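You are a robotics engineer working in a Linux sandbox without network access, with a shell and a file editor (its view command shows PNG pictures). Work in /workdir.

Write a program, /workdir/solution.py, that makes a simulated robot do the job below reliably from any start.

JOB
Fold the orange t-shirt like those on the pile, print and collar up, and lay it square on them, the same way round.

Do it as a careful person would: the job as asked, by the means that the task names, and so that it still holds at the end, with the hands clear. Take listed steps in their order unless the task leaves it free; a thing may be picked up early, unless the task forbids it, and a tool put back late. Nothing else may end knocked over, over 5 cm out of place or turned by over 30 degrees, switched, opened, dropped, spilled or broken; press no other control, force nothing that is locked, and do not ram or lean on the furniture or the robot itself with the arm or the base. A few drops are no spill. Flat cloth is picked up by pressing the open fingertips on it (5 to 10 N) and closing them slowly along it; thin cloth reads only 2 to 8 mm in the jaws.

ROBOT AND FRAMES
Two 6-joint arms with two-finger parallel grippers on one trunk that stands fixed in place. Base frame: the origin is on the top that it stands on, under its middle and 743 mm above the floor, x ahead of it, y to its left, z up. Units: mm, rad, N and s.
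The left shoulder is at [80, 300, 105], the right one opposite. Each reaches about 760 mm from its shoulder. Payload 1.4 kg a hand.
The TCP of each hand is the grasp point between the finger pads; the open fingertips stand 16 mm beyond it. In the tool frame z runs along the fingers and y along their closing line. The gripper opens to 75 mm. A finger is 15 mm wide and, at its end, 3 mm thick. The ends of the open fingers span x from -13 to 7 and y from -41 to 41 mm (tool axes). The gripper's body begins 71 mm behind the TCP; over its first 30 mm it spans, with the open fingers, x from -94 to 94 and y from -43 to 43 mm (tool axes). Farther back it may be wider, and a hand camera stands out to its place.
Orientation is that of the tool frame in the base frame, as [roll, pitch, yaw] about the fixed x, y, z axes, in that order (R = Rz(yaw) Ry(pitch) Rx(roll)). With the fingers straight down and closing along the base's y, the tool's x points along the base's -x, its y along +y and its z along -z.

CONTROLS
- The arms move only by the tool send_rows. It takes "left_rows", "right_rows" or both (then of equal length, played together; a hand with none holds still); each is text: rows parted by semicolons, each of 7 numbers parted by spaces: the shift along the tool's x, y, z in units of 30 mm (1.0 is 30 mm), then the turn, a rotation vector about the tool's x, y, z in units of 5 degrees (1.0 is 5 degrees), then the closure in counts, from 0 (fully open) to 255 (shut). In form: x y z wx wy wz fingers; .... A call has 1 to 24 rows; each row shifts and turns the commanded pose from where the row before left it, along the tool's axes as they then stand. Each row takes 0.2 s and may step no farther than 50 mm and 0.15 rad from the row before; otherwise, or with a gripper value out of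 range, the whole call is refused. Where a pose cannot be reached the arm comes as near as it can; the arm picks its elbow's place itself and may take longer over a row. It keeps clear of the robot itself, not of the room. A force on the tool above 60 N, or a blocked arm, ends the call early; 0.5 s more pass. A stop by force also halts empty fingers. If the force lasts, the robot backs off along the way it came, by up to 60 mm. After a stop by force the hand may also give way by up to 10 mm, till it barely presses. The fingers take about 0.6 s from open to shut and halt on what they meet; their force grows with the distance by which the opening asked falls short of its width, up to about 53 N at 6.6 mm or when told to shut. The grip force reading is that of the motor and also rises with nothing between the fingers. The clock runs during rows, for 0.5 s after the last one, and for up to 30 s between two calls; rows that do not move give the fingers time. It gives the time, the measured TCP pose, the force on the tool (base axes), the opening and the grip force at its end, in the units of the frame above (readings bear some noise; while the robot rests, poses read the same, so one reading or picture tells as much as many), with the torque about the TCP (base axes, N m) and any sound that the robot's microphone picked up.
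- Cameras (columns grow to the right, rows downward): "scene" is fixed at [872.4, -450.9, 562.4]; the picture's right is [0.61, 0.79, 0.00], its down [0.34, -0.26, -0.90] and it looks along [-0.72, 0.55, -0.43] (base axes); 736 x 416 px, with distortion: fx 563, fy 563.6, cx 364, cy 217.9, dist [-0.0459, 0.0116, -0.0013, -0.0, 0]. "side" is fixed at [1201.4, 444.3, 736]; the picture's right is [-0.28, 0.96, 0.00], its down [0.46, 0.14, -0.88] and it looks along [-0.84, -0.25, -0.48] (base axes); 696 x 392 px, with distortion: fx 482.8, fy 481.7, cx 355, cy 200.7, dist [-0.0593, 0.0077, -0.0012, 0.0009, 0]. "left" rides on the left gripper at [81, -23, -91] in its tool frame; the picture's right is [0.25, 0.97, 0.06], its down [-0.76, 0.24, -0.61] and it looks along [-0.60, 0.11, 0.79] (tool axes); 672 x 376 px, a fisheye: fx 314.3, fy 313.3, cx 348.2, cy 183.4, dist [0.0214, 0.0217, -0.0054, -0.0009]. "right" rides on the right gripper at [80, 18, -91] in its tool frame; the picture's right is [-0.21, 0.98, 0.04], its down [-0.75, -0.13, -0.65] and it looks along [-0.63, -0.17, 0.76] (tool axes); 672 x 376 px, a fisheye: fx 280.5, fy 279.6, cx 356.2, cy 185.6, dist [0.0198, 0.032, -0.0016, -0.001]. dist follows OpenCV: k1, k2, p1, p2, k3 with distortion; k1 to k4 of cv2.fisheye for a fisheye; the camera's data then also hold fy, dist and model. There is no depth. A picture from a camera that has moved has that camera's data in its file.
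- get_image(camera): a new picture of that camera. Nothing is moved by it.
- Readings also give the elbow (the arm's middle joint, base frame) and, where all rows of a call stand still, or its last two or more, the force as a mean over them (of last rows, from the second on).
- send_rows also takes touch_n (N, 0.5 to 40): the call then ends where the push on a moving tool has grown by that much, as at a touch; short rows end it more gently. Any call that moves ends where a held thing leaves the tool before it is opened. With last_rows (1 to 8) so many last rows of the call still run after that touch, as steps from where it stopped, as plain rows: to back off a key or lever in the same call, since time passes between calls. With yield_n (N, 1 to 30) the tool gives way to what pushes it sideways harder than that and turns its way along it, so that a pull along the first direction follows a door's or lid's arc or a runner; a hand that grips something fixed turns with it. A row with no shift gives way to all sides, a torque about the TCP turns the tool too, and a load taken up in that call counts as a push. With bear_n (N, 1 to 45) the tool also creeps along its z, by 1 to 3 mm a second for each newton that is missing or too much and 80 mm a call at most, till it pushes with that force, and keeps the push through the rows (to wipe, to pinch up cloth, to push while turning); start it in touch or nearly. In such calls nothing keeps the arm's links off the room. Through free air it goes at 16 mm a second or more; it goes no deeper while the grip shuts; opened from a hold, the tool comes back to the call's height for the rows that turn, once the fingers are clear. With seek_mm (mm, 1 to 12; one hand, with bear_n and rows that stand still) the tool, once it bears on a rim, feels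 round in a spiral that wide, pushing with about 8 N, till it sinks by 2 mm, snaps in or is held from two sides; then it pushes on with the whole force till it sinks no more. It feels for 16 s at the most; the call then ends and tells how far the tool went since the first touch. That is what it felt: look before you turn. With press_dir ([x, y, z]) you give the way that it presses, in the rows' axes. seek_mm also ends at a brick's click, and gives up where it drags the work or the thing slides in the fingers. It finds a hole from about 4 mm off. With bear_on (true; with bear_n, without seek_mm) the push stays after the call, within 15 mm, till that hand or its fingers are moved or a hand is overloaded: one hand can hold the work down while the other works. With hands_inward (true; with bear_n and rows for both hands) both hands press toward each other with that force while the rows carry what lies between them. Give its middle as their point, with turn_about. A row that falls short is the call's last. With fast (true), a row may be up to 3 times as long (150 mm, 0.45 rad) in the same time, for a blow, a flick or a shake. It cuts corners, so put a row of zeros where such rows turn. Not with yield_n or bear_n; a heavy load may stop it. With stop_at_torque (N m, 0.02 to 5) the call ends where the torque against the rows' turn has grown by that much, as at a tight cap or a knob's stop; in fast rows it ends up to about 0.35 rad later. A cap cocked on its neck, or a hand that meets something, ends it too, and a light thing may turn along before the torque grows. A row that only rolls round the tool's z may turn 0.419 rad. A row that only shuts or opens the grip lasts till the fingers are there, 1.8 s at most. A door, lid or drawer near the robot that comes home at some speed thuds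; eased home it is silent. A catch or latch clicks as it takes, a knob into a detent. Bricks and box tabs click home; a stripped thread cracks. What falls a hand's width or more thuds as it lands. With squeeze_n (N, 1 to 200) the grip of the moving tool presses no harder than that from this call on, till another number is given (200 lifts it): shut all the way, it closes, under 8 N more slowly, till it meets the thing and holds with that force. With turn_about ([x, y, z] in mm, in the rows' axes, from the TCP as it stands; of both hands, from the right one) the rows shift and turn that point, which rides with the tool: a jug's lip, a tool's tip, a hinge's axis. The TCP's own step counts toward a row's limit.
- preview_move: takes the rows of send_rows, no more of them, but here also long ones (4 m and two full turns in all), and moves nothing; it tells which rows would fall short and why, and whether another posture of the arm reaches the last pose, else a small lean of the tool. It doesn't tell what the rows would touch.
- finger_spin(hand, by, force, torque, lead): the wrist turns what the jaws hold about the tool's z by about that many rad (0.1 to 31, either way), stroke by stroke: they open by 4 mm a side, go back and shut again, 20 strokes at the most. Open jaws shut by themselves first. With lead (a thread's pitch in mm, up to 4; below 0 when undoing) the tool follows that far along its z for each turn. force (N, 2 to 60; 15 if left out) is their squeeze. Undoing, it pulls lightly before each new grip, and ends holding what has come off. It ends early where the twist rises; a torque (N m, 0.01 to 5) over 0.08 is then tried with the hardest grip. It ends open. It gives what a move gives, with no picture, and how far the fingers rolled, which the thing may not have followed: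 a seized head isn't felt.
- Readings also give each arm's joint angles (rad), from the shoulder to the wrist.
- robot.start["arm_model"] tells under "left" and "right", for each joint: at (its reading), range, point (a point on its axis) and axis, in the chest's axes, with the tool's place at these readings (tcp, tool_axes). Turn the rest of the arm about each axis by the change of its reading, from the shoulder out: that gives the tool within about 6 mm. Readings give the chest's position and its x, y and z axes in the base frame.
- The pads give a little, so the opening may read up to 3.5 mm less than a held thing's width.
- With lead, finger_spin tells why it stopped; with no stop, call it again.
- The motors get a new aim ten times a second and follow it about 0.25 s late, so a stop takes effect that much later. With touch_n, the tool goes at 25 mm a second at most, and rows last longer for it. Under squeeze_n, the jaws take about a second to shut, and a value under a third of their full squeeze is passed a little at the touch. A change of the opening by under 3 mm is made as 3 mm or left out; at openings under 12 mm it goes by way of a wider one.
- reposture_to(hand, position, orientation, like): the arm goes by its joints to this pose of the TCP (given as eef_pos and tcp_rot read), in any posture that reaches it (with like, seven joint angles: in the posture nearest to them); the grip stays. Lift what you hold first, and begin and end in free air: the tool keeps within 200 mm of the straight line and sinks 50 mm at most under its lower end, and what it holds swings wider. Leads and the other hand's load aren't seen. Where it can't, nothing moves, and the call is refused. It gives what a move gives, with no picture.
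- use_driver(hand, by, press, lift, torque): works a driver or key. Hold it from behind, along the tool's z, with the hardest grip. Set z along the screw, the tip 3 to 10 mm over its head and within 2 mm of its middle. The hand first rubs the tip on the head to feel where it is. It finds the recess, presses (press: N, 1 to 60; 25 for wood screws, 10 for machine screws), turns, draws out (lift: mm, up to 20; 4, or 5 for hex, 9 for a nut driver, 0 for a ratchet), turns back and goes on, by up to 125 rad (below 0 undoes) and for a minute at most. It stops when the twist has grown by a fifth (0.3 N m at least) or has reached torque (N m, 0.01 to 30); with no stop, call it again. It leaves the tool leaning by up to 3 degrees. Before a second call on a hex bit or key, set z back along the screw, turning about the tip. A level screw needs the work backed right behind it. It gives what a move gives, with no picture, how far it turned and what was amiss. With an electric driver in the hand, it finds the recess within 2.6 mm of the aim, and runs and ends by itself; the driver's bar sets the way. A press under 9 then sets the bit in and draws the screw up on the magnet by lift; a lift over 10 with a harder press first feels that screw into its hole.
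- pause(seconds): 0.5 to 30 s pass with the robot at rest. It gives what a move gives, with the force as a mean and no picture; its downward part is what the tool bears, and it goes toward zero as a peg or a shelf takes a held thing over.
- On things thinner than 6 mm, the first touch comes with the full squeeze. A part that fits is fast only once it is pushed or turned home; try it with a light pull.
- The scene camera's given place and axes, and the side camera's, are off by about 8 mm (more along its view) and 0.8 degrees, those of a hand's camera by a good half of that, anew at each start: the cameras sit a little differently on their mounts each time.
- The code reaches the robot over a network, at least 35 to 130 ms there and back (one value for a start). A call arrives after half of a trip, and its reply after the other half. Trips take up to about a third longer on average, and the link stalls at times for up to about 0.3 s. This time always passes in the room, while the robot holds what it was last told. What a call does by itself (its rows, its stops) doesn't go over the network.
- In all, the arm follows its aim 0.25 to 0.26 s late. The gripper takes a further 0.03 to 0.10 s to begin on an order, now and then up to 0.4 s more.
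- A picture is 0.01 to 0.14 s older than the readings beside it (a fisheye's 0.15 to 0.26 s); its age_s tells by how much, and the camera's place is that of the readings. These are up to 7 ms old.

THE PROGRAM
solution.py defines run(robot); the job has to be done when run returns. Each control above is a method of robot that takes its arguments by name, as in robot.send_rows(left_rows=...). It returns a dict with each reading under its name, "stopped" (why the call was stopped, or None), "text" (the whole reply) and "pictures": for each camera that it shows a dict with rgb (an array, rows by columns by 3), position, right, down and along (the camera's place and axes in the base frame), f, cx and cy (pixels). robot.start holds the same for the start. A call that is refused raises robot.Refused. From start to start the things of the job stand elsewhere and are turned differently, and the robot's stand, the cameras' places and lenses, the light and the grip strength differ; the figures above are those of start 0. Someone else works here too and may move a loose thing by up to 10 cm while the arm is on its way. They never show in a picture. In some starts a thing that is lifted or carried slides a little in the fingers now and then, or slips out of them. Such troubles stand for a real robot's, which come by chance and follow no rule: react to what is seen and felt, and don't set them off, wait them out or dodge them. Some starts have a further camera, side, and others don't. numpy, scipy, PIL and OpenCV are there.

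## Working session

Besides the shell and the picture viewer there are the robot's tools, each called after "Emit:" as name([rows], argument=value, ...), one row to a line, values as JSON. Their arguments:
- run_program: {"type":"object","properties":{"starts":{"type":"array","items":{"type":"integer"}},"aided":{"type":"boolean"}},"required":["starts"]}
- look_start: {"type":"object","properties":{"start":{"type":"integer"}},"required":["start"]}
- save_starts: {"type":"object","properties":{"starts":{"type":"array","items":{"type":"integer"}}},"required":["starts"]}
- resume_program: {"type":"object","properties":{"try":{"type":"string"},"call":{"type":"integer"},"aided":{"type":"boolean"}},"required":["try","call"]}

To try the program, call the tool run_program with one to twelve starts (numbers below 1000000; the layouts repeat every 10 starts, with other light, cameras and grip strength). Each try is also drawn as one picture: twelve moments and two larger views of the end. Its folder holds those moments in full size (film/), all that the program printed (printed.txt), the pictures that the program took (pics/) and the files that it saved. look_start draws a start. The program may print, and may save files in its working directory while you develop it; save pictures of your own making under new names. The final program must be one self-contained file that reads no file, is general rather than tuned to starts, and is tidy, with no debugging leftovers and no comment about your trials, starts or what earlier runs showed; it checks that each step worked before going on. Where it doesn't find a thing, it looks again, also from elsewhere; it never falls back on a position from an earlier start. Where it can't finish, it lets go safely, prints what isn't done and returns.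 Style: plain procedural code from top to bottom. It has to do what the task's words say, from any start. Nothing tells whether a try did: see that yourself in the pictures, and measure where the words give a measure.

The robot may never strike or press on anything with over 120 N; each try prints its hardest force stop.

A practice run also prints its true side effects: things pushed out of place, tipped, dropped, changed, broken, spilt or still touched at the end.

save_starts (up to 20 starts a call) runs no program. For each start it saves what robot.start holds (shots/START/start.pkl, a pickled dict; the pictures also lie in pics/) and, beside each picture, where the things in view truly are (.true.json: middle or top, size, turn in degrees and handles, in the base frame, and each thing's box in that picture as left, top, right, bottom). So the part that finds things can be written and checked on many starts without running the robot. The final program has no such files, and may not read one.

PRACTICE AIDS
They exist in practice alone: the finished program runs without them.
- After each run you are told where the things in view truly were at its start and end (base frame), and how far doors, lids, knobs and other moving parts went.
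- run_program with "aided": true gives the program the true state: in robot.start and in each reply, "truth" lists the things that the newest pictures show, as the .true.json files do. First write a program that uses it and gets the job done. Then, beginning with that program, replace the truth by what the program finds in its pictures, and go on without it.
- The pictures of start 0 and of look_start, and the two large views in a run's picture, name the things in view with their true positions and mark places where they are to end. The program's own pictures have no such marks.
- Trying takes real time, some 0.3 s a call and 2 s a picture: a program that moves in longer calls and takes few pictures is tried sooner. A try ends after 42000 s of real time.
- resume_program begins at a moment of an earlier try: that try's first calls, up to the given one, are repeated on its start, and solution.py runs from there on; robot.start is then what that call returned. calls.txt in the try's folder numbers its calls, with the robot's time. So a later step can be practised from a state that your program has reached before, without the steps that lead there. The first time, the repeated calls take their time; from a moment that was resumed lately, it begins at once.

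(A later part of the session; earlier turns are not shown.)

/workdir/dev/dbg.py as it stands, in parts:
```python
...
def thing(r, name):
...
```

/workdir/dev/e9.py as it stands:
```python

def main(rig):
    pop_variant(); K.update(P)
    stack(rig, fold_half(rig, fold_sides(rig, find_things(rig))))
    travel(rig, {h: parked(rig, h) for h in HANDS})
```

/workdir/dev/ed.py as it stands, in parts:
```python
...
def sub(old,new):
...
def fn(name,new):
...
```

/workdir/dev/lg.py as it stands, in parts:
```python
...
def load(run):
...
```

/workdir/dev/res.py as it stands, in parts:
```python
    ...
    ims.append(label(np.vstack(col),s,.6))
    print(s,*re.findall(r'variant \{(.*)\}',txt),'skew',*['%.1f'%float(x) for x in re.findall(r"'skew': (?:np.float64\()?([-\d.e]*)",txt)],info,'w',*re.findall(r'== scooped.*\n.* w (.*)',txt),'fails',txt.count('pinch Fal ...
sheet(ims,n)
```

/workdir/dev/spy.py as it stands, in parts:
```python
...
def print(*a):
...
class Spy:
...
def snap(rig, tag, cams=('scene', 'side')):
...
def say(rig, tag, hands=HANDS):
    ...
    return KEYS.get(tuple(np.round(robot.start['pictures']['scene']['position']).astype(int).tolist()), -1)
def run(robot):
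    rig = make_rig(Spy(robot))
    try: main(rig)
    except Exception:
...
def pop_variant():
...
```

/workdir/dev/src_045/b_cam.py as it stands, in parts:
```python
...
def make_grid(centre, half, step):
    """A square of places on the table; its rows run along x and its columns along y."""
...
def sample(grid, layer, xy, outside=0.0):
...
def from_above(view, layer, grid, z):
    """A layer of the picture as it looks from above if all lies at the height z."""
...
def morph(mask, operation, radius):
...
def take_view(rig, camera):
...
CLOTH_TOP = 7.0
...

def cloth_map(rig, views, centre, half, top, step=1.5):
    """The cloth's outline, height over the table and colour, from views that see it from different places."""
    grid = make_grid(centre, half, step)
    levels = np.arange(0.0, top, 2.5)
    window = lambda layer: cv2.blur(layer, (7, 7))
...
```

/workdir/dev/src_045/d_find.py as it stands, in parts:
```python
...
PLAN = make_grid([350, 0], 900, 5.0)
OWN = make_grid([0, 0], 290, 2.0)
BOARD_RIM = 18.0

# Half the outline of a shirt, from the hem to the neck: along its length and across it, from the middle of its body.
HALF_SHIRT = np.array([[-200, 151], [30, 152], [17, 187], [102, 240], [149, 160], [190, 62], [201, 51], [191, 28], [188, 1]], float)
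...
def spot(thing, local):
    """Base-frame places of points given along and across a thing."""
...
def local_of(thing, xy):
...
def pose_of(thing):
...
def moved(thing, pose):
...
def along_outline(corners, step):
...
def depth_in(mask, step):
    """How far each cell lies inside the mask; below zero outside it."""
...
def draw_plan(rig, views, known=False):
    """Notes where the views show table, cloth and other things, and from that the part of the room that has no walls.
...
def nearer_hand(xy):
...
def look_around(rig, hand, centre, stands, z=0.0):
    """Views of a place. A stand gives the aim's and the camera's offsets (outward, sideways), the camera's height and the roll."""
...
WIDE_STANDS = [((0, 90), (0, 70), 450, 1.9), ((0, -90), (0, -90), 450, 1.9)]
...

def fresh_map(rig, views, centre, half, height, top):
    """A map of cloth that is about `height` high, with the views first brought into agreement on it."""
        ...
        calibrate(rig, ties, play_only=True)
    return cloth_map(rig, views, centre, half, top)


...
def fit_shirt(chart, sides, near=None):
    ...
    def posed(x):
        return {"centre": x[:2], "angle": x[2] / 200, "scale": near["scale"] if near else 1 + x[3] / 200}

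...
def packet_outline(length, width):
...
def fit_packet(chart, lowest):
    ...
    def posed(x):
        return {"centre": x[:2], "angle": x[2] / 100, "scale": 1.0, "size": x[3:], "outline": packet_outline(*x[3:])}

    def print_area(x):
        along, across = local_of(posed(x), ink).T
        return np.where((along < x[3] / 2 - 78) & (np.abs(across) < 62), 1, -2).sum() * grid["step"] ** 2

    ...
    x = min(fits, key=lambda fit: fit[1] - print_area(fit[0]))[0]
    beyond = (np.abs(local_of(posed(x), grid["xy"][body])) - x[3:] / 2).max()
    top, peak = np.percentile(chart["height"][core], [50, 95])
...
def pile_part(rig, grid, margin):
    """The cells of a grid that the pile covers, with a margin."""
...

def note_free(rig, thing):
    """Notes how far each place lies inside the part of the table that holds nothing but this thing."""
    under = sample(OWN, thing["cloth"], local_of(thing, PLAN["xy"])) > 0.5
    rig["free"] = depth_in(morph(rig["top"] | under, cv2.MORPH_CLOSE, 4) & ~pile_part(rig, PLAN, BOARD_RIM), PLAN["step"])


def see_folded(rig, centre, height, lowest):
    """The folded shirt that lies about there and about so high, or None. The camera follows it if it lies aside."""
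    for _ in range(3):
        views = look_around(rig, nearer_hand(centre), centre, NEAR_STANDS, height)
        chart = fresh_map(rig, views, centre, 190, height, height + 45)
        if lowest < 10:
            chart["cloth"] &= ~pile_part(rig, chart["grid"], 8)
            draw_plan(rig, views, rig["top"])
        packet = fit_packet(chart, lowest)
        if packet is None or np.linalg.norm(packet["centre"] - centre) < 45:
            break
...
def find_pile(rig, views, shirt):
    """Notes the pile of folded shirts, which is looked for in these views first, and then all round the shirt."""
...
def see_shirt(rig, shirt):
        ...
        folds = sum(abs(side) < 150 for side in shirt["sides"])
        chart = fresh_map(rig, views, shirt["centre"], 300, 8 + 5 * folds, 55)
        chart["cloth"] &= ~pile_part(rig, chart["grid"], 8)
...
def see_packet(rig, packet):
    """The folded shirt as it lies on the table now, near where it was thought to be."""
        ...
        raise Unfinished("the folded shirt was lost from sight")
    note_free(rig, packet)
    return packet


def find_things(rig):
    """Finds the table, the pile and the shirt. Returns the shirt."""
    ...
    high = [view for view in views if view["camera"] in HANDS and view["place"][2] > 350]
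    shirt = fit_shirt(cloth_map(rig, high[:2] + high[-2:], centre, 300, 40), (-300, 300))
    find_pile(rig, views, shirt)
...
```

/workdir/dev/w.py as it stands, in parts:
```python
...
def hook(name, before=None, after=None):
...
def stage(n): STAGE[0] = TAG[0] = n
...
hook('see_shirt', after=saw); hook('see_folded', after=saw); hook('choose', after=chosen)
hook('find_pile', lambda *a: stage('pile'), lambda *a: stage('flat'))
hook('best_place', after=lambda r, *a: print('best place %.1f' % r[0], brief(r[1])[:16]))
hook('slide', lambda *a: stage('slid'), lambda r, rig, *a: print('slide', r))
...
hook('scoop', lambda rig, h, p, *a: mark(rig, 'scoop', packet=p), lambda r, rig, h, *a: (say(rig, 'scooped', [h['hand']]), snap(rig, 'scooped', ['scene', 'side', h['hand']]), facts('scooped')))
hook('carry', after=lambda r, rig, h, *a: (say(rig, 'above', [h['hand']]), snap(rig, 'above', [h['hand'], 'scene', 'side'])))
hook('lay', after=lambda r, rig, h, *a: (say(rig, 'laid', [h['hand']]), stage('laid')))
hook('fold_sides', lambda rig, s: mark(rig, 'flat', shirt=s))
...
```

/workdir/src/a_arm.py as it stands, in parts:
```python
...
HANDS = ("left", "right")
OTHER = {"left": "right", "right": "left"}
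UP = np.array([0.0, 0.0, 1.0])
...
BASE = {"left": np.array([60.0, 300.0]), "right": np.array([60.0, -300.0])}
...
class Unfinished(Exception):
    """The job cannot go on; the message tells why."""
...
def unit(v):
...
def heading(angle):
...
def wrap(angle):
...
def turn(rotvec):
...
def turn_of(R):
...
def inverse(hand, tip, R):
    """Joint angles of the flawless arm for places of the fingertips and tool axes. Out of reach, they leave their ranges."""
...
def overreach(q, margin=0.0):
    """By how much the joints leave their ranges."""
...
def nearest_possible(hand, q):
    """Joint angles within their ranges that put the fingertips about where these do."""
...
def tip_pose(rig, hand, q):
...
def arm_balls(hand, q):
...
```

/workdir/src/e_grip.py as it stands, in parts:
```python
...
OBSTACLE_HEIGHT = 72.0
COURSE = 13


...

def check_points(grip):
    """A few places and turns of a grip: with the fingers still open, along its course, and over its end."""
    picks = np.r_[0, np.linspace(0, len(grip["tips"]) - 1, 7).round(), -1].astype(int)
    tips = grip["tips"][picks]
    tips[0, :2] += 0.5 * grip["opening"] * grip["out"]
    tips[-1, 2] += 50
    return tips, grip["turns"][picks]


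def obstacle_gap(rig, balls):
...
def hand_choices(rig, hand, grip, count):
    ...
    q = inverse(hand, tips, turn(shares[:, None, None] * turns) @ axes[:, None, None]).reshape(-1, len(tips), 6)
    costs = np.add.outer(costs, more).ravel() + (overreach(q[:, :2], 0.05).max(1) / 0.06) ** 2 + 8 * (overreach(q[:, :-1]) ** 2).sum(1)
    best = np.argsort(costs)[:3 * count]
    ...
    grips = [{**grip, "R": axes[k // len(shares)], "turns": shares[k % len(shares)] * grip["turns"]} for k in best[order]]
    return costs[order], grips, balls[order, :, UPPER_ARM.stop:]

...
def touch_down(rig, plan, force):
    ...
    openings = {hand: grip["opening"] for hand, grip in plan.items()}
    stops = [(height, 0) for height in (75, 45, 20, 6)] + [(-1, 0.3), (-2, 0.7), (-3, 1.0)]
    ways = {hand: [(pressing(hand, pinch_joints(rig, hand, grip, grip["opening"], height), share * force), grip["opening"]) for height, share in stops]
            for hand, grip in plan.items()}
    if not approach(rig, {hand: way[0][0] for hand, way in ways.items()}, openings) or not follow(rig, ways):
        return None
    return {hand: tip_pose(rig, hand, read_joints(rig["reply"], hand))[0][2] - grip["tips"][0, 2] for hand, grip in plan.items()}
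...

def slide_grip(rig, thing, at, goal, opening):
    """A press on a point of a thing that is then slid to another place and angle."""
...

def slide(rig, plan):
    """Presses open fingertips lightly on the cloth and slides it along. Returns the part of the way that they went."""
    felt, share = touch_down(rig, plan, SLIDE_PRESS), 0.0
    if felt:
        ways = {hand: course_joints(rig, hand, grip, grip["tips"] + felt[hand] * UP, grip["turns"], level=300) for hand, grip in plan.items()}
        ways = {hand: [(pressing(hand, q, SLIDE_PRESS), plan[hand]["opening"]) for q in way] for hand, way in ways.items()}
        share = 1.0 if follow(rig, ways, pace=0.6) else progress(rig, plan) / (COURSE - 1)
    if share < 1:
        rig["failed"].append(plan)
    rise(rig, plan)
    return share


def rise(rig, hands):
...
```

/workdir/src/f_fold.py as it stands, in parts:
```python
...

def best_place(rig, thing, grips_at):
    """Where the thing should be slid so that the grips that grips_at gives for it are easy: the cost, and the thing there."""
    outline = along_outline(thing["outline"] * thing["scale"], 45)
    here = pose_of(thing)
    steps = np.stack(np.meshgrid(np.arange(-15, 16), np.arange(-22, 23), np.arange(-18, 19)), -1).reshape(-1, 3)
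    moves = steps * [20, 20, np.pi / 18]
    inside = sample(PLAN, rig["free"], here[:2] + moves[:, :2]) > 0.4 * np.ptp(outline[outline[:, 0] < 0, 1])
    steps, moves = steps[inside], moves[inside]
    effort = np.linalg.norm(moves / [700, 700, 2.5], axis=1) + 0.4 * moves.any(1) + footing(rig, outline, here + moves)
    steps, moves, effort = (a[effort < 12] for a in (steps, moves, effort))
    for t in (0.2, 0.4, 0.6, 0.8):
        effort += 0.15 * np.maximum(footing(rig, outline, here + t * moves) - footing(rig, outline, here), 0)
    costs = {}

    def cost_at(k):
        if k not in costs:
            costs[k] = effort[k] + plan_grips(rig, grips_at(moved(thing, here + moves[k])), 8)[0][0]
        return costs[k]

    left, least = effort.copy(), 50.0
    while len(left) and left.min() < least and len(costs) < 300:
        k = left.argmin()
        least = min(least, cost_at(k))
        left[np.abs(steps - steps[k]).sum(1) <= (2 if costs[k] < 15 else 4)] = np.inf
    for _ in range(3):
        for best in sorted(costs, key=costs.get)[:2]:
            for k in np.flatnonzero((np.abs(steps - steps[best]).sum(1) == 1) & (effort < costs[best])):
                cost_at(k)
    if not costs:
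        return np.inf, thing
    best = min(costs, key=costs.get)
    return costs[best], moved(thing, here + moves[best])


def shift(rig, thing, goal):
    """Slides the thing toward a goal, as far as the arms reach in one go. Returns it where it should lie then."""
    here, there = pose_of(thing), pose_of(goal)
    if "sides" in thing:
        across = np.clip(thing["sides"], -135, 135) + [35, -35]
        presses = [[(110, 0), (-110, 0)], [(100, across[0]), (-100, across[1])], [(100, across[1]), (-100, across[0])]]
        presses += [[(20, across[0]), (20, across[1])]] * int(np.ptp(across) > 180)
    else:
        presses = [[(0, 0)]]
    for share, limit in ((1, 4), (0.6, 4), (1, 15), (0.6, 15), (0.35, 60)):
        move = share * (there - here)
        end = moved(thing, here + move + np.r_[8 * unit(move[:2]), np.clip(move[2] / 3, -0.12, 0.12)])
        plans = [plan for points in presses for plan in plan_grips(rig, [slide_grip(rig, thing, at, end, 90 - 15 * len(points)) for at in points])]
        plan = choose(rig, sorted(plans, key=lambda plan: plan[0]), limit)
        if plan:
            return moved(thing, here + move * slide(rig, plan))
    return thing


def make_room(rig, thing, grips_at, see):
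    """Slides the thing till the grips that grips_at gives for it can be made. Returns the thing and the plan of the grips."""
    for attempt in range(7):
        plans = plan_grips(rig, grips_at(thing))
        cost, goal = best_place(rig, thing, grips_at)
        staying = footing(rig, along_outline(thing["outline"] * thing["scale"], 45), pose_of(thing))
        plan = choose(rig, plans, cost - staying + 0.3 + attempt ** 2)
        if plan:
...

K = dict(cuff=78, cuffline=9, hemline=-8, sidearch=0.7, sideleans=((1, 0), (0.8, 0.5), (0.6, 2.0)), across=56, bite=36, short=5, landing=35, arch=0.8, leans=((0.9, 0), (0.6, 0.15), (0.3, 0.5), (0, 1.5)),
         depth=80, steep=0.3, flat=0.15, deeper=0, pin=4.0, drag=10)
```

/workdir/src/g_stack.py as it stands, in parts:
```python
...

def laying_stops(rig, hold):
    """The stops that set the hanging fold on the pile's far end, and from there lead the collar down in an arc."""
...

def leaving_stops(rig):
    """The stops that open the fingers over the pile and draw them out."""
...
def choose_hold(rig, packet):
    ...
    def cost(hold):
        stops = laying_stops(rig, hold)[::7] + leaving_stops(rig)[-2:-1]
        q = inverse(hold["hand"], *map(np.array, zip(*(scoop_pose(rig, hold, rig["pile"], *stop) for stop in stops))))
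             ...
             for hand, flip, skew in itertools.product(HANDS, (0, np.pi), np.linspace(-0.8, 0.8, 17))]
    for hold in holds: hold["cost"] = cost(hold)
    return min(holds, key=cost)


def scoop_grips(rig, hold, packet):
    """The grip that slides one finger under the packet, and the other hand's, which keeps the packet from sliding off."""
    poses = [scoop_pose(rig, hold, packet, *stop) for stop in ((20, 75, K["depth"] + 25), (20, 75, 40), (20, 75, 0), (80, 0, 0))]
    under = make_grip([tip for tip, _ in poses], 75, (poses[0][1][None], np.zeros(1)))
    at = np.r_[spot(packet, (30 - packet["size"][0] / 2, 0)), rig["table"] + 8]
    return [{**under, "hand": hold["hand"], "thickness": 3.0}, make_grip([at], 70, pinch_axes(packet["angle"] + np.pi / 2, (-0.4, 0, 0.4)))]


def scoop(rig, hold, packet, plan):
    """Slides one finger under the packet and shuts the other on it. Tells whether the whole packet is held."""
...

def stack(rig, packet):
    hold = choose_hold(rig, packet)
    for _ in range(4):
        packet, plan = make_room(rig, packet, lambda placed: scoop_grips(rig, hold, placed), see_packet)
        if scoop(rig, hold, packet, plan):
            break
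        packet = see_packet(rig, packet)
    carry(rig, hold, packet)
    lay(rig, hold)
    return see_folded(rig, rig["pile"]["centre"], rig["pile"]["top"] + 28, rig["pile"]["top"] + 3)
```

```bash
cd /workdir/dev && rm -rf src_046 && cp -r ../src src_046 && cat > p1.py <<'E'
from ed import *
# bounded fits
sub('''"scale": near["scale"] if near else 1 + x[3] / 200}''','''"scale": near["scale"] if near else np.clip(1 + x[3] / 200, 0.85, 1.2)}''')
sub('''        return {"centre": x[:2], "angle": x[2] / 100, "scale": 1.0, "size": x[3:], "outline": packet_outline(*x[3:])}''',
'''        size = np.clip(x[3:], 115, 280)
        return {"centre": x[:2], "angle": x[2] / 100, "scale": 1.0, "size": size, "outline": packet_outline(*size)}''')
sub('''(along < x[3] / 2 - 78)''','''(along < posed(x)["size"][0] / 2 - 78)''')
sub('''grid["xy"][body])) - x[3:] / 2).max()''','''grid["xy"][body])) - posed(x)["size"] / 2).max()''')
fn('note_free','''
def note_free(rig, thing):
    """Notes how far each place lies inside the part of the table that holds nothing but this thing, and how far from robot and pile."""
    under = sample(OWN, thing["cloth"], local_of(thing, PLAN["xy"])) > 0.5
    standing = pile_part(rig, PLAN, BOARD_RIM) | (np.linalg.norm(PLAN["xy"], axis=2) < MAST_BALLS[0, 3])
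    for base in BASE.values():
        standing |= (np.abs(PLAN["xy"] - base) < FOOT_PLATE).all(2)
    rig["free"] = depth_in(morph(rig["top"] | under, cv2.MORPH_CLOSE, 4) & ~standing, PLAN["step"])
    rig["clear"] = depth_in(~standing, PLAN["step"])
''')
sub('''BOARD_RIM = 18.0
''','''BOARD_RIM = 18.0
FOOT_PLATE = (42.0, 105.0)
''')
fn('footing','''
def footing(rig, thing, poses):
    """Costs for a thing that lies beyond the free table at these poses (x, y, angle)."""
    outline = along_outline(thing["outline"] * thing["scale"], 45)
    ahead = np.moveaxis(heading(poses[..., 2, None]), 0, -1)
    xy = poses[..., None, :2] + outline[:, :1] * ahead + outline[:, 1:] * ahead[..., ::-1] * [-1, 1]
    return sum(((np.minimum(sample(PLAN, rig[layer], xy, -50) - 10, 0) / give) ** 2).sum(-1) for layer, give in (("free", 28), ("clear", 14)))


def sliding_path(rig, thing, goal):
    """The poses through which a thing is slid to a goal's, bowed out round what is in the way; and the cost of that."""
    t = np.linspace(0, 1, COURSE)[:, None]
    bows = np.array(list(itertools.product(range(-100, 101, 20), range(-100, 101, 20), [0])), float)
    paths = (1 - t) * pose_of(thing) + t * pose_of(goal) + bows[:, None] * (1 - np.abs(2 * t - 1) ** 3)
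    costs = footing(rig, thing, paths)
    costs = np.maximum(costs - np.minimum.accumulate(costs, 1) - costs[:, -1:], 0).mean(1) + (bows ** 2).sum(1) / 130 ** 2
    return paths[costs.argmin()], costs.min()
''')
fn('best_place','''
def best_place(rig, thing, grips_at):
    """Where the thing should be slid so that the grips that grips_at gives for it are easy: the cost, and the thing there."""
    here = pose_of(thing)
    steps = np.stack(np.meshgrid(np.arange(-15, 16), np.arange(-22, 23), np.arange(-18, 19)), -1).reshape(-1, 3)
    moves = steps * [20, 20, np.pi / 18]
    inside = sample(PLAN, rig["free"], here[:2] + moves[:, :2]) > 0.4 * np.ptp(thing["outline"][[0, -1], 1])
    steps, moves = steps[inside], moves[inside]
    effort = np.linalg.norm(moves / [700, 700, 2.2], axis=1) + 0.4 * moves.any(1) + footing(rig, thing, here + moves)
    steps, moves, effort = (a[effort < 15] for a in (steps, moves, effort))
    costs = {}

    def cost_at(k):
        if k not in costs:
            goal = moved(thing, here + moves[k])
            cost = effort[k] + plan_grips(rig, grips_at(goal), 8)[0][0]
            costs[k] = cost + (sliding_path(rig, thing, goal)[1] if cost < min(costs.values(), default=np.inf) else 0)
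        return costs[k]

    left, least = effort.copy(), 50.0
    while len(left) and left.min() < least and len(costs) < 300:
        k = left.argmin()
        least = min(least, cost_at(k))
        left[np.abs(steps - steps[k]).sum(1) <= (2 if costs[k] < 15 else 4)] = np.inf
    for _ in range(3):
        for best in sorted(costs, key=costs.get)[:2]:
            for k in np.flatnonzero((np.abs(steps - steps[best]).sum(1) == 1) & (effort < costs[best])):
                cost_at(k)
    if not costs:
        return np.inf, thing
    best = min(costs, key=costs.get)
    return costs[best], moved(thing, here + moves[best])
''')
fn('slide_grip','''
def slide_grip(rig, places, angles, opening):
    """A press on the cloth that is then slid through these places and turned through these angles."""
    tips = np.c_[places, np.full(len(places), rig["table"] + 2)]
    return make_grip(tips, opening, pinch_axes(0, np.arange(8) * np.pi / 8, 0.0), np.outer(angles - angles[0], UP))
''')
fn('shift','''
def shift(rig, thing, goal):
    """Slides the thing toward a goal, as far as the arms reach in one go. Returns it where it should lie then."""
    path = sliding_path(rig, thing, goal)[0]
    if "sides" in thing:
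        across = np.clip(thing["sides"], -135, 135) + [35, -35]
        presses = [[(110, 0), (-110, 0)], [(100, across[0]), (-100, across[1])], [(100, across[1]), (-100, across[0])]]
        presses += [[(20, across[0]), (20, across[1])]] * int(np.ptp(across) > 180)
    else:
        presses = [[(0, 0)]]
    t = np.linspace(0, 1, COURSE)
    for share, limit in ((1, 4), (0.6, 4), (1, 15), (0.6, 15), (0.35, 60)):
        poses = np.column_stack([np.interp(share * t, t, values) for values in path.T])
        move = poses[-1] - poses[0]
        ahead = poses + np.outer(t, np.r_[8 * unit(move[:2]), np.clip(move[2] / 3, -0.12, 0.12)])
        plans = [plan for points in presses for plan in plan_grips(
            rig, [slide_grip(rig, [spot(moved(thing, pose), at) for pose in ahead], ahead[:, 2], 90 - 15 * len(points)) for at in points])]
        plan = choose(rig, sorted(plans, key=lambda plan: plan[0]), limit)
        if plan:
            return moved(thing, poses[slide(rig, plan)])
    return thing
''')
fn('slide','''
def slide(rig, plan):
    """Presses open fingertips lightly on the cloth and slides it along. Returns the place of the course that they came to."""
    felt, reached = touch_down(rig, plan, SLIDE_PRESS), 0
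    if felt:
        ways = {hand: course_joints(rig, hand, grip, grip["tips"] + felt[hand] * UP, grip["turns"], level=300) for hand, grip in plan.items()}
        ways = {hand: [(pressing(hand, q, SLIDE_PRESS), plan[hand]["opening"]) for q in way] for hand, way in ways.items()}
        reached = COURSE - 1 if follow(rig, ways, pace=0.6) else progress(rig, plan)
    if reached < COURSE - 1:
        rig["failed"].append(plan)
    rise(rig, plan)
    return reached
''')
sub('''        staying = footing(rig, along_outline(thing["outline"] * thing["scale"], 45), pose_of(thing))
        plan = choose(rig, plans, cost - staying + 0.3 + attempt ** 2)''','''        plan = choose(rig, plans, cost - footing(rig, thing, pose_of(thing)) + 0.3 + attempt ** 2)''')
fn('check_points','''
def check_points(grip):
    """A few places and turns of a grip: over its start, there with the fingers still open, along its course, and over its end."""
    picks = np.r_[0, 0, np.linspace(0, len(grip["tips"]) - 1, 7).round(), -1].astype(int)
    tips = grip["tips"][picks]
    tips[:2, :2] += 0.5 * grip["opening"] * grip["out"]
    tips[[0, -1], 2] += HOVER
    return tips, grip["turns"][picks]
''')
sub('''COURSE = 13
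''','''HOVER = 55.0
COURSE = 13
''')
sub('''(overreach(q[:, :2], 0.05).max(1) / 0.06) ** 2 + 8 * (overreach(q[:, :-1]) ** 2).sum(1)''','''(overreach(q[:, 1:3], 0.05).max(1) / 0.06) ** 2 + 8 * (overreach(q[:, 1:-1]) ** 2).sum(1)''')
sub('''balls[order, :, UPPER_ARM.stop:]''','''balls[order]''')
sub('''for height in (75, 45, 20, 6)]''','''for height in (HOVER + 10, 40, 20, 6)]''')
sub('''    if not approach(rig, {hand: way[0][0] for hand, way in ways.items()}, openings) or not follow(rig, ways):
        return None''','''    if not approach(rig, {hand: way[0][0] for hand, way in ways.items()}, openings) or not follow(rig, ways) or disturbed(rig, rig["free"] > 0, 10):
        return None''')
sub('''def see_folded(''','''def watch(rig):
    """Keeps the fixed cameras' views of the table as it has just been mapped."""
    rig["watched"] = [take_view(rig, camera) for camera in rig["fixed"]]


def disturbed(rig, part, height):
    """Whether the fixed cameras show that cloth of about this height has been moved since, in a part of the plan."""
    changes = []
    for before in rig["watched"]:
        cloth, bare = ([from_above(view, layer, PLAN, rig["table"] + height) > 0.9 for view in (before, now)]
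                       for now in [take_view(rig, before["camera"])] for layer in ("cloth", "bare"))
        changes.append(morph((cloth[0] & bare[1] | bare[0] & cloth[1]) & part, cv2.MORPH_OPEN, 1).sum() * PLAN["step"] ** 2)
    print("changes", changes)
    return False


def see_folded(''')
sub('''    draw_plan(rig, views, rig["top"])
    note_free(rig, shirt)
''','''    if shirt["covered"] < 0.65:
        raise Unfinished("the shirt has lost its shape")
    draw_plan(rig, views, rig["top"])
    note_free(rig, shirt)
    watch(rig)
''')
sub('''    note_free(rig, packet)
''','''    note_free(rig, packet)
    watch(rig)
''')
sub('''cuffline=9, hemline=-8''','''cuffline=15, hemline=3''')
sub('''steep=0.3, flat=0.15, deeper=0''','''steep=0.8, flat=0.3, ahead=12, deeper=0''')
# stacking
sub('''    for hold in holds: hold["cost"] = cost(hold)
''','')
fn('laying_stops','''
def lifting_stops(hold):
    """The stops that lift the packet by its collar end till it hangs over all that stands on the table."""
    return [(60, 0, 0, 0, K["steep"] / 2), (110, 0, 0, 0, K["steep"]), (hold["hang"] + 105, 0, 0, 0, K["steep"])]


def laying_stops(hold, top):
    """The stops that set the hanging fold on the far end of a place so high, and from there lead the collar down in an arc."""
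    hang = hold["hang"]
    stops = [(top + hang + 30, 0, 0, K["ahead"] + 25 - hang - K["drag"], K["steep"])]
    for t in np.linspace(0.95, 0, 7):
        along = K["ahead"] + (25 - hang) * (1 - np.cos(t * np.pi / 2)) - K["drag"] * t
        stops.append((top + 6 + (hang - 12) * np.sin(t * np.pi / 2), 0, 0, along, K["flat"] + min(2 * t, 1) * (K["steep"] - K["flat"])))
    return stops
''')
fn('leaving_stops','''
def leaving_stops(top):
    """The stops that open the fingers over a place so high and draw them out."""
    return [(top + height, opening, back, K["ahead"], K["flat"])
            for height, opening, back in ((4, 25, 0), (1, 50, 0), (0, 60, 10), (0, 60, 35), (2, 60, 60), (8, 60, 80), (16, 60, 95), (80, 60, 95))]
''')
sub('''laying_stops(rig, hold)[::7] + leaving_stops(rig)[-2:-1]''','''laying_stops(hold, rig["pile"]["top"])[::7] + leaving_stops(rig["pile"]["top"])[-2:-1]''')
fn('scoop_grips','''
def scoop_grips(rig, hold, packet):
    """The grip that slides one finger under the packet and lifts it, and the other hand's, which keeps the packet from sliding off."""
    stops = [(20, 75, back, 0, 0) for back in (K["depth"] + 25, 40, 0)] + lifting_stops(hold)[:2] + [(170, 0, 0, 0, K["steep"])]
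    tips, axes = zip(*(scoop_pose(rig, hold, packet, *stop) for stop in stops))
    under = make_grip(tips, 75, (axes[0][None], np.zeros(1)), turn_of(axes @ axes[0].T))
    at = np.r_[spot(packet, (30 - packet["size"][0] / 2, 0)), rig["table"] + 8]
    return [{**under, "hand": hold["hand"], "thickness": 3.0}, make_grip([at], 70, pinch_axes(packet["angle"] + np.pi / 2, (-0.4, 0, 0.4)))]
''')
E
python p1.py; grep -n "def scoop_grips" -A10 ../src/g_stack.py | head -3
```

```text
63:def scoop_grips(rig, hold, packet):
64-    """The grip that slides one finger under the packet and lifts it, and the other hand's, which keeps the packet from sliding off."""
65-    stops = [(20, 75, back, 0, 0) for back in (K["depth"] + 25, 40, 0)] + lifting_stops(hold)[:2] + [(170, 0, 0, 0, K["steep"])]
```

```bash
cd /workdir/dev && cat > p2.py <<'E'
from ed import *
fn('scoop','''
def carrying_way(rig, hold, packet):
    """The way that lifts the packet and carries it toward the pile's far end."""
    hand, height = hold["hand"], lifting_stops(hold)[-1][0]
    way = scoop_way(rig, hold, packet, lifting_stops(hold))
    end = scoop_way(rig, hold, rig["pile"], laying_stops(hold, rig["pile"]["top"])[:1])
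    for q in np.linspace(way[-1][0], end[0][0], 11)[1:]:
        tip, R = tip_pose(rig, hand, q)
        way.append((joints_for(rig, hand, np.r_[tip[:2], rig["table"] + height], R, q), 0))
    return way


def out_of_way(rig, hand, way):
    """The arm drawn in, and turned so that it stands clear of the other hand's way and of what that hand carries."""
    passed = arm_balls(OTHER[hand], np.array([q for q, _ in way]))
    passed = np.vstack([*passed, passed[:, -1] + [0, 0, -70, 75]])
    q = np.array([[bearing, shoulder, *PARKED[2:5], rig["joints"][hand][5]] for bearing in np.linspace(-1.3, 1.3, 27) for shoulder in (0, -0.2)])
    balls = arm_balls(hand, q)
    misses = np.minimum([gap(balls, passed) - 60, room_gap(rig, balls), own_gap(balls) - 30], 0)
    return q[((misses ** 2).sum(0) / 400 + 0.3 * q[:, 0] ** 2 - 3 * q[:, 1]).argmin()]


def scoop(rig, hold, packet, plan):
    """Slides one finger under the packet and shuts the other on it. Tells whether the whole packet is held."""
    hand, other, start = hold["hand"], OTHER[hold["hand"]], K["depth"] + 25
    down = scoop_way(rig, hold, packet, [(height, 75, start) for height in (70, 40, 18, 6)])
    pin = [(pressing(other, joints_for(rig, other, plan[other]["tips"][0] + height * UP, plan[other]["R"], level=300), force), 70)
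           for height, force in ((100, 0), (50, 0), (15, 0), (0, K["pin"]))]
    under = scoop_way(rig, hold, packet, [(0, 75, back) for back in (start + 0.1, *np.linspace(start, 0, 13), 0.1)], 2.0)
    shut = scoop_way(rig, hold, packet, [(4, 60), (9, 45), (14, 30), (18, 15), (20, 0), (20.1, 0), (20.2, 0)])
    if approach(rig, {hand: down[0][0], other: pin[0][0]}, {hand: 75, other: 70}) and not disturbed(rig, rig["free"] > 0, 20):
        away = pin[::-1] + lifted_way(rig, other, pin[0][0], out_of_way(rig, other, carrying_way(rig, hold, packet)), 70)
        if all(follow(rig, ways) for ways in ({other: pin}, {hand: down + under}, {other: away}, {hand: shut})) and holding(rig, {hand: plan[hand]}):
            return True
        follow(rig, {hand: scoop_way(rig, hold, packet, [(10, 75, back) for back in (0, 0.1, start / 2, start)])} if rig["opening"][hand] < 75 else {hand: down[2:3]})
    rig["failed"].append(plan)
    rise(rig, plan)
    return False
''')
fn('carry','')
fn('lay','''
def lay(rig, hold, place, top):
    """Lays the packet on a place so high and slides the finger out. Tells whether the hand got down; if not, it keeps its hold."""
    way = scoop_way(rig, hold, place, laying_stops(hold, top))
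    if not any(follow(rig, {hold["hand"]: way[first:]}, 0.5) for first in (0, 2, 5)):
        return False
    if not follow(rig, {hold["hand"]: scoop_way(rig, hold, place, leaving_stops(top))}, 0.7):
        follow(rig, {hold["hand"]: scoop_way(rig, hold, place, leaving_stops(top + 20)[4:])}, 0.7)
    return True


def carry(rig, hold, packet, grip):
    """Carries the packet to the pile and lays it there. If anything is amiss on the way, it is laid back. Tells whether it is on the pile."""
    hand, pile, way = hold["hand"], rig["pile"], carrying_way(rig, hold, packet)
    over = all(follow(rig, {hand: part}, 0.7) and holding(rig, {hand: grip}) for part in (way[:1], way[1:3], way[3:]))
    if over and not disturbed(rig, pile_part(rig, PLAN, -10), pile["top"]) and lay(rig, hold, pile, pile["top"]):
        return True
    reached = np.argmin([np.abs(q - rig["joints"][hand]).sum() for q, _ in way])
    follow(rig, {hand: way[max(reached, 2):1:-1]}, 0.7)
    lay(rig, hold, packet, 0.0)
    return False
''')
fn('stack','''
def stack(rig, packet):
    """Lays the packet on the pile, the same way round as the shirts there."""
    for _ in range(4):
        centre = rig["pile"]["centre"]
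        find_pile(rig, look_around(rig, nearer_hand(centre), centre, WIDE_STANDS), packet)
        packet = see_packet(rig, packet)
        hold = choose_hold(rig, packet)
        packet, plan = make_room(rig, packet, lambda placed: scoop_grips(rig, hold, placed), see_packet)
        if scoop(rig, hold, packet, plan) and carry(rig, hold, packet, plan[hold["hand"]]):
            return
    raise Unfinished("the folded shirt is not on the pile")


def check_pile(rig):
    """Looks whether the pile has grown by a shirt that lies square on it."""
    pile = rig["pile"]
    grown = see_folded(rig, pile["centre"], pile["top"] + 28, 28)
    if grown is None or grown["top"] < pile["top"] + 12 or grown["print"] < 1000:
        raise Unfinished("the shirt does not lie on the pile with its print up")
    offset = np.abs(local_of(pile, grown["centre"])) + np.abs(grown["size"] - pile["size"]) / 2
    if offset.max() > 25 or abs(wrap(grown["angle"] - pile["angle"])) > 0.25:
        raise Unfinished("the shirt does not lie square on the pile")


# ---------------------------------------------------------------- the job

def withdraw(rig):
    """Lets go of whatever is still held, and parks the arms."""
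    holders = [hand for hand in HANDS if rig["opening"][hand] == 0 and rig["reply"][hand + "_gripper_width"] > 1]
    if holders:
        let_go(rig, holders)
    travel(rig, {hand: parked(rig, hand) for hand in HANDS})


def run(robot):
    rig = make_rig(robot)
    try:
        shirt = find_things(rig)
        shirt = fold_sides(rig, shirt)
        packet = fold_half(rig, shirt)
        stack(rig, packet)
        check_pile(rig)
        print("The shirt is folded and lies on the pile.")
    except (Unfinished, robot.Refused) as trouble:
        print("Not done: %s." % trouble)
    withdraw(rig)
''')
sub('''def cloth_map(rig, views, centre, half, top, step=1.5):
    """The cloth's outline, height over the table and colour, from views that see it from different places."""
    grid = make_grid(centre, half, step)
    levels = np.arange(0.0, top, 2.5)''','''def cloth_map(rig, views, centre, half, about):
    """Outline, height over the table and colour of cloth that is about so high, from views that see it from different places."""
    grid = make_grid(centre, half, 1.5)
    levels = np.arange(max(about - 50, 0.0), about + 42, 2.5)''')
sub('''def fresh_map(rig, views, centre, half, height, top):''','''def fresh_map(rig, views, centre, half, height):''')
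sub('''    return cloth_map(rig, views, centre, half, top)''','''    return cloth_map(rig, views, centre, half, height)''')
sub('''centre, 190, height, height + 45)''','''centre, 190, height)''')
sub('''300, 8 + 5 * folds, 55)''','''300, 8 + 5 * folds)''')
sub('''centre, 300, 40), (-300, 300))''','''centre, 300, CLOTH_TOP), (-300, 300))''')
sub('''        cloth, bare = ([from_above(view, layer, PLAN, rig["table"] + height) > 0.9 for view in (before, now)]
                       for now in [take_view(rig, before["camera"])] for layer in ("cloth", "bare"))
''','''        views = before, take_view(rig, before["camera"])
        cloth, bare = ([from_above(view, layer, PLAN, rig["table"] + height) > 0.9 for view in views] for layer in ("cloth", "bare"))
''')
E
python p2.py
python - <<'E'
s=open('/workdir/dev/spy.py').read()
s=s.replace('''def run(robot):
    rig = make_rig(Spy(robot))
    try: main(rig)''','''job, new_rig = run, make_rig
def run(robot):
    global make_rig
    rig = new_rig(Spy(robot)); make_rig = lambda r: rig
    try: main(rig)''')
open('/workdir/dev/spy.py','w').write(s)
open('/workdir/dev/e9.py','w').write('''
def main(rig):
    pop_variant(); K.update(P)
    job(rig['robot'])
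''')
s=open('/workdir/dev/w.py').read()
s=s.replace("hook('carry', after=lambda r, rig, h, *a: (say(rig, 'above', [h['hand']]), snap(rig, 'above', [h['hand'], 'scene', 'side'])))\nhook('lay', after=","hook('lay', lambda rig, h, *a: say(rig, 'above', [h['hand']]), after=")
s=s.replace("lambda *a: stage('pile'), lambda *a: stage('flat'))","lambda *a: stage('pile'), lambda *a: stage('flat'))\nhook('check_pile', lambda *a: stage('laid'))")
open('/workdir/dev/w.py','w').write(s)
s=open('/workdir/dev/res.py').read()
s=s.replace("(?:Unfinished|Error): (.*)","(?:Not done|Error): (.*)")
open('/workdir/dev/res.py','w').write(s)
E
cat > t25.py <<'E'
from off import *
# offline planning on checkpoints
class R:
    class Refused(Exception): pass
    def preview_move(s,**k): return {'text':''}
for s in sys.argv[2].split(','):
    L=load(f'{sys.argv[1]}_start{s}')
    for e in L:
        if 'state' not in e: continue
        rig=e['state'];rig['robot']=R();rig['failed']=[]
        th=list(e['more'].values())[0];note_free(rig,th);t=time.time()
        if e['tag']=='flat':
            rig['crease']=77
            for side in (1,-1):
                c,g=best_place(rig,th,lambda p:side_grips(rig,p,side));p,pc=sliding_path(rig,th,g)
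                print(s,side,round(c,1),pose_of(th),pose_of(g),'mid',p[6],round(pc,1),footing(rig,th,p).round(1),'%.0fs'%(time.time()-t))
        if e['tag']=='packet':
            h=choose_hold(rig,th);c,g=best_place(rig,th,lambda p:scoop_grips(rig,h,p));w=carrying_way(rig,h,g);o=OTHER[h['hand']];q=out_of_way(rig,o,w)
            print(s,'scoop',h['hand'],round(h['skew'],1),round(c,1),pose_of(g),'aside',q[:2],'gap',gap(arm_balls(o,q),arm_balls(h['hand'],np.array([a for a,_ in w]))).min().round(),'%.0fs'%(time.time()-t))
E
OMP_NUM_THREADS=1 python t25.py 046 2,12,14,8,7
```

```text
2 1 3.2 [292.36  84.91  -0.77] [232.36   4.91  -1.47] mid [262.36  44.91  -1.12] 0.0 [5.5 0.5 0.  0.  0.  0.  0.  0.  0.1 0.1 0.2 0.2 0.5] 2s
2 -1 4.0 [292.36  84.91  -0.77] [272.36 124.91   0.8 ] mid [282.36  44.91   0.02] 0.6 [5.5 4.7 8.3 2.1 0.  1.  0.4 0.2 0.2 0.1 0.  0.  0. ] 4s
12 1 3.3 [291.6   85.31   5.52] [231.6    5.31   4.82] mid [261.6   45.31   5.17] 0.0 [5.3 0.5 0.  0.  0.  0.  0.  0.  0.1 0.1 0.1 0.2 0.6] 2s
12 -1 3.3 [291.6   85.31   5.52] [271.6  145.31   7.09] mid [301.6   35.31   6.3 ] 0.6 [5.3 3.5 4.1 4.2 0.7 0.7 1.5 1.8 1.4 0.5 0.  0.  0.2] 4s
12 scoop left 0.3 2.2 [303.98 -75.08   2.18] aside [-0.1  0. ] gap 75.0 3s
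14 1 1.9 [323.15 -62.78   1.7 ] [303.15  17.22   4.15] mid [273.15  -2.78   2.92] 0.3 [0.  0.8 0.1 0.1 0.  0.1 0.  0.  0.  0.9 0.  0.  0. ] 4s
14 -1 0.8 [323.15 -62.78   1.7 ] [263.15  17.22   1.53] mid [293.15 -22.78   1.62] 0.0 [0. 0. 0. 0. 0. 0. 0. 0. 0. 0. 0. 0. 0.] 6s
14 scoop right 0.8 7.6 [453.13 286.16  -2.7 ] aside [-1.3 -0.2] gap 32.0 3s
8 1 5.6 [326.91 183.08   2.56] [246.91 143.08   4.48] mid [306.91  83.08   3.52] 1.3 [0.  0.  0.3 1.3 1.7 1.4 0.5 5.3 2.1 0.  0.  0.  0.1] 3s
8 -1 2.9 [326.91 183.08   2.56] [266.91   3.08   2.56] mid [296.91  93.08   2.56] 0.0 [0.  0.  0.  0.  0.  0.  0.  0.  0.  0.  0.  0.  0.1] 6s
8 scoop left 0.3 3.8 [ 282.23 -129.28    7.62] aside [0. 0.] gap 102.0 3s
7 1 2.5 [ 321.83 -138.34    1.55] [281.83   1.66  -1.59] mid [321.83  31.66  -0.02] 0.6 [1.6 0.  0.  0.  0.3 0.  0.  0.  0.  0.  0.  0.1 0. ] 5s
7 -1 0.7 [ 321.83 -138.34    1.55] [301.83  21.66   1.73] mid [311.83 -58.34   1.64] 0.0 [1.6 0.9 0.9 0.5 0.5 0.3 0.2 0.  0.  0.  0.  0.  0. ] 6s
7 scoop right 0.7 8.0 [566.21 129.82  -2.59] aside [-0.2  0. ] gap 100.0 3s
```

```bash
cd /workdir/dev && cat > t26.py <<'E'
from off import *
for s,pose in ((7,(316,145,-162)),(14,(336,267,-175)),(4,(326,134,-167)),(8,(231,-262,71)),(1,(363,-139,84))):
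    L=load(f'046_start{s}');e=[e for e in L if e['tag']=='packet' and 'state' in e][0]
    rig=e['state'];rig['failed']=[];th=e['more']['packet'];note_free(rig,th);h=choose_hold(rig,th)
    g=moved(th,np.r_[pose[:2],np.radians(pose[2])]);c,plan=plan_grips(rig,scoop_grips(rig,h,g))[0]
    print(s,h['hand'],h['flip'],round(h['skew'],1),round(c,1));B=[]
    for hand,grip in plan.items():
        tips,turns=check_points(grip);q=inverse(hand,tips,turn(turns)@grip['R']);b=arm_balls(hand,nearest_possible(hand,q));B.append(b)
        print('  ',hand,'over',overreach(q),'crowd',crowding(rig,b))
    print('   gap',gap(*B).round())
E
OMP_NUM_THREADS=1 python t26.py
```

```text
7 right 0 0.7 19.1
   right over [0. 0. 0. 0. 0. 0. 0. 0. 0. 0.] crowd [0.61 3.71 3.71 3.03 2.33 2.33 0.11 0.   0.   0.  ]
   left over [0.13 0.   0.   0.   0.   0.   0.   0.   0.   0.13] crowd [0. 0. 0. 0. 0. 0. 0. 0. 0. 0.]
   gap [120. 134. 134.  90.  68.  68.  56.  30.  23.  14.]
14 right 3.141592653589793 0.8 14.3
   right over [0.   0.   0.   0.   0.   0.   0.   0.19 0.19 0.19] crowd [0.   0.11 0.11 0.12 0.   0.   0.   0.   0.   0.  ]
   left over [0. 0. 0. 0. 0. 0. 0. 0. 0. 0.] crowd [0. 0. 0. 0. 0. 0. 0. 0. 0. 0.]
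   gap [51. 51. 51.  6. -7. -7. -4. -0. 15. -9.]
4 right 3.141592653589793 0.8 84.0
   right over [0. 0. 0. 0. 0. 0. 0. 0. 0. 0.] crowd [ 0.35  1.91  1.91 17.44 22.66 22.66 15.43  0.    0.    0.  ]
   left over [0.05 0.   0.   0.   0.   0.   0.   0.   0.   0.05] crowd [0. 0. 0. 0. 0. 0. 0. 0. 0. 0.]
   gap [134. 139. 139.  92.  59.  59.  53.  24.  38.  33.]
8 left 3.141592653589793 0.3 4.4
   left over [0.   0.   0.   0.   0.   0.   0.   0.   0.   0.16] crowd [0. 0. 0. 0. 0. 0. 0. 0. 0. 0.]
   right over [0.14 0.06 0.06 0.06 0.06 0.06 0.06 0.06 0.06 0.14] crowd [0. 0. 0. 0. 0. 0. 0. 0. 0. 0.]
   gap [130. 127. 127.  72.  42.  42.  37.  31.  53.  67.]
1 left 0 0.3 1.4
   left over [0.   0.   0.   0.   0.   0.   0.   0.   0.   0.16] crowd [0. 0. 0. 0. 0. 0. 0. 0. 0. 0.]
   right over [0. 0. 0. 0. 0. 0. 0. 0. 0. 0.] crowd [0. 0. 0. 0. 0. 0. 0. 0. 0. 0.]
   gap [104. 104. 104.  52.  23.  23.  25.  21.  40.  66.]
```

```bash
cd /workdir/dev && grep -c "" ../src/*.py && grep -n "^def " ../src/g_stack.py && grep -h "^hold" ../runs/046_start{4,14,7,17}/dbg.txt | cut -c1-200; cat > t27.py <<'E'
from off import *
for s in (4,7,8,1,12):
    L=load(f'046_start{s}');e=[e for e in L if e['tag']=='packet' and 'state' in e][0]
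    rig=e['state'];rig['failed']=[];th=e['more']['packet'];note_free(rig,th)
    cleared = {**rig, "free": depth_in(morph((rig["free"] > 0) | pile_part(rig, PLAN, BOARD_RIM + 15), cv2.MORPH_CLOSE, 4), PLAN["step"])}
    print('start',s,pose_of(rig['pile']))
    for hand,flip in itertools.product(HANDS,(0,np.pi)):
        row=[]
        for skew in np.linspace(-.8,1,10):
            hold={"hand": hand, "flip": flip, "skew": skew, "hang": 195 - 80 * np.cos(skew),"at": np.array([97 - 80 * np.cos(skew), -15 * np.sin(skew)])}
            stops = laying_stops(hold, rig["pile"]["top"])[::7] + leaving_stops(rig["pile"]["top"])[-2:-1]
            q = inverse(hand, *map(np.array, zip(*(scoop_pose(rig, hold, rig["pile"], *stop) for stop in stops))))
            row.append((((overreach(q, 0.03) / [0.15, 0.05, 0.2]) ** 2).sum(), 0.3 * crowding(cleared, arm_balls(hand, q)).sum()))
        if min(a+b for a,b in row)<15: print('  ',hand,round(flip),' '.join('%.0f+%.0f'%r for r in row))
E
OMP_NUM_THREADS=1 python t27.py
```

```text
../src/a_arm.py:203
../src/b_cam.py:281
../src/c_move.py:189
../src/d_find.py:341
../src/e_grip.py:212
../src/f_fold.py:170
../src/g_stack.py:178
8:def scoop_pose(rig, hold, packet, height, opening=0.0, back=0.0, along=0.0, steep=0.0):
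20:def scoop_way(rig, hold, packet, stops, force=0.0):
26:def lifting_stops(hold):
31:def laying_stops(hold, top):
41:def leaving_stops(top):
47:def choose_hold(rig, packet):
63:def scoop_grips(rig, hold, packet):
72:def carrying_way(rig, hold, packet):
83:def out_of_way(rig, hand, way):
93:def scoop(rig, hold, packet, plan):
111:def lay(rig, hold, place, top):
121:def carry(rig, hold, packet, grip):
133:def stack(rig, packet):
146:def check_pile(rig):
159:def withdraw(rig):
167:def run(robot):
hold {'hand': 'right', 'flip': 0, 'skew': np.float64(0.8), 'hang': np.float64(138.2033157600315), 'at': array([ 41.23, -10.76]), 'cost': np.float64(25.064580675198094)}
hold {'hand': 'right', 'flip': 3.141592653589793, 'skew': np.float64(0.8), 'hang': np.float64(138.0779625746892), 'at': array([ 41.17, -10.76]), 'cost': np.float64(2.629339158298638)}
hold {'hand': 'right', 'flip': 0, 'skew': np.float64(0.7), 'hang': np.float64(131.15916595334392), 'at': array([34.99, -9.66]), 'cost': np.float64(1.9599999999999997)}
hold {'hand': 'right', 'flip': 0, 'skew': np.float64(0.7), 'hang': np.float64(126.24755205694436), 'at': array([32.53, -9.66]), 'cost': np.float64(1.9599999999999997)}
start 4 [ 669.14 -140.55    2.16]
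   right 0 2948+0 2378+0 1738+0 1100+0 577+0 229+0 66+0 32+0 16+0 7+0
   right 3 2107+0 1582+0 1119+0 799+0 637+0 298+0 124+0 42+0 10+0 2+0
start 7 [ 585.02 -298.55    1.41]
   right 0 2163+0 1885+0 1541+0 1154+0 754+0 385+0 113+0 4+0 0+0 0+0
start 8 [586.06 421.13   2.95]
   left 0 158+0 94+0 61+0 39+0 25+0 16+0 11+0 10+0 11+0 15+0
   left 3 630+0 271+0 86+0 23+0 11+0 8+0 7+0 9+0 14+0 23+0
start 1 [427.18 578.61   3.05]
   left 0 297+0 103+0 41+0 19+0 6+0 1+0 0+0 0+0 1+0 2+0
   left 3 341+0 393+0 524+0 231+0 69+0 11+0 1+0 1+0 1+0 0+0
start 12 [611.88 241.64   2.59]
   left 0 209+0 111+0 74+0 49+0 32+0 21+0 16+0 13+0 14+0 17+0
   left 3 685+0 309+0 106+0 31+0 15+0 11+0 10+0 12+0 16+0 26+0
```

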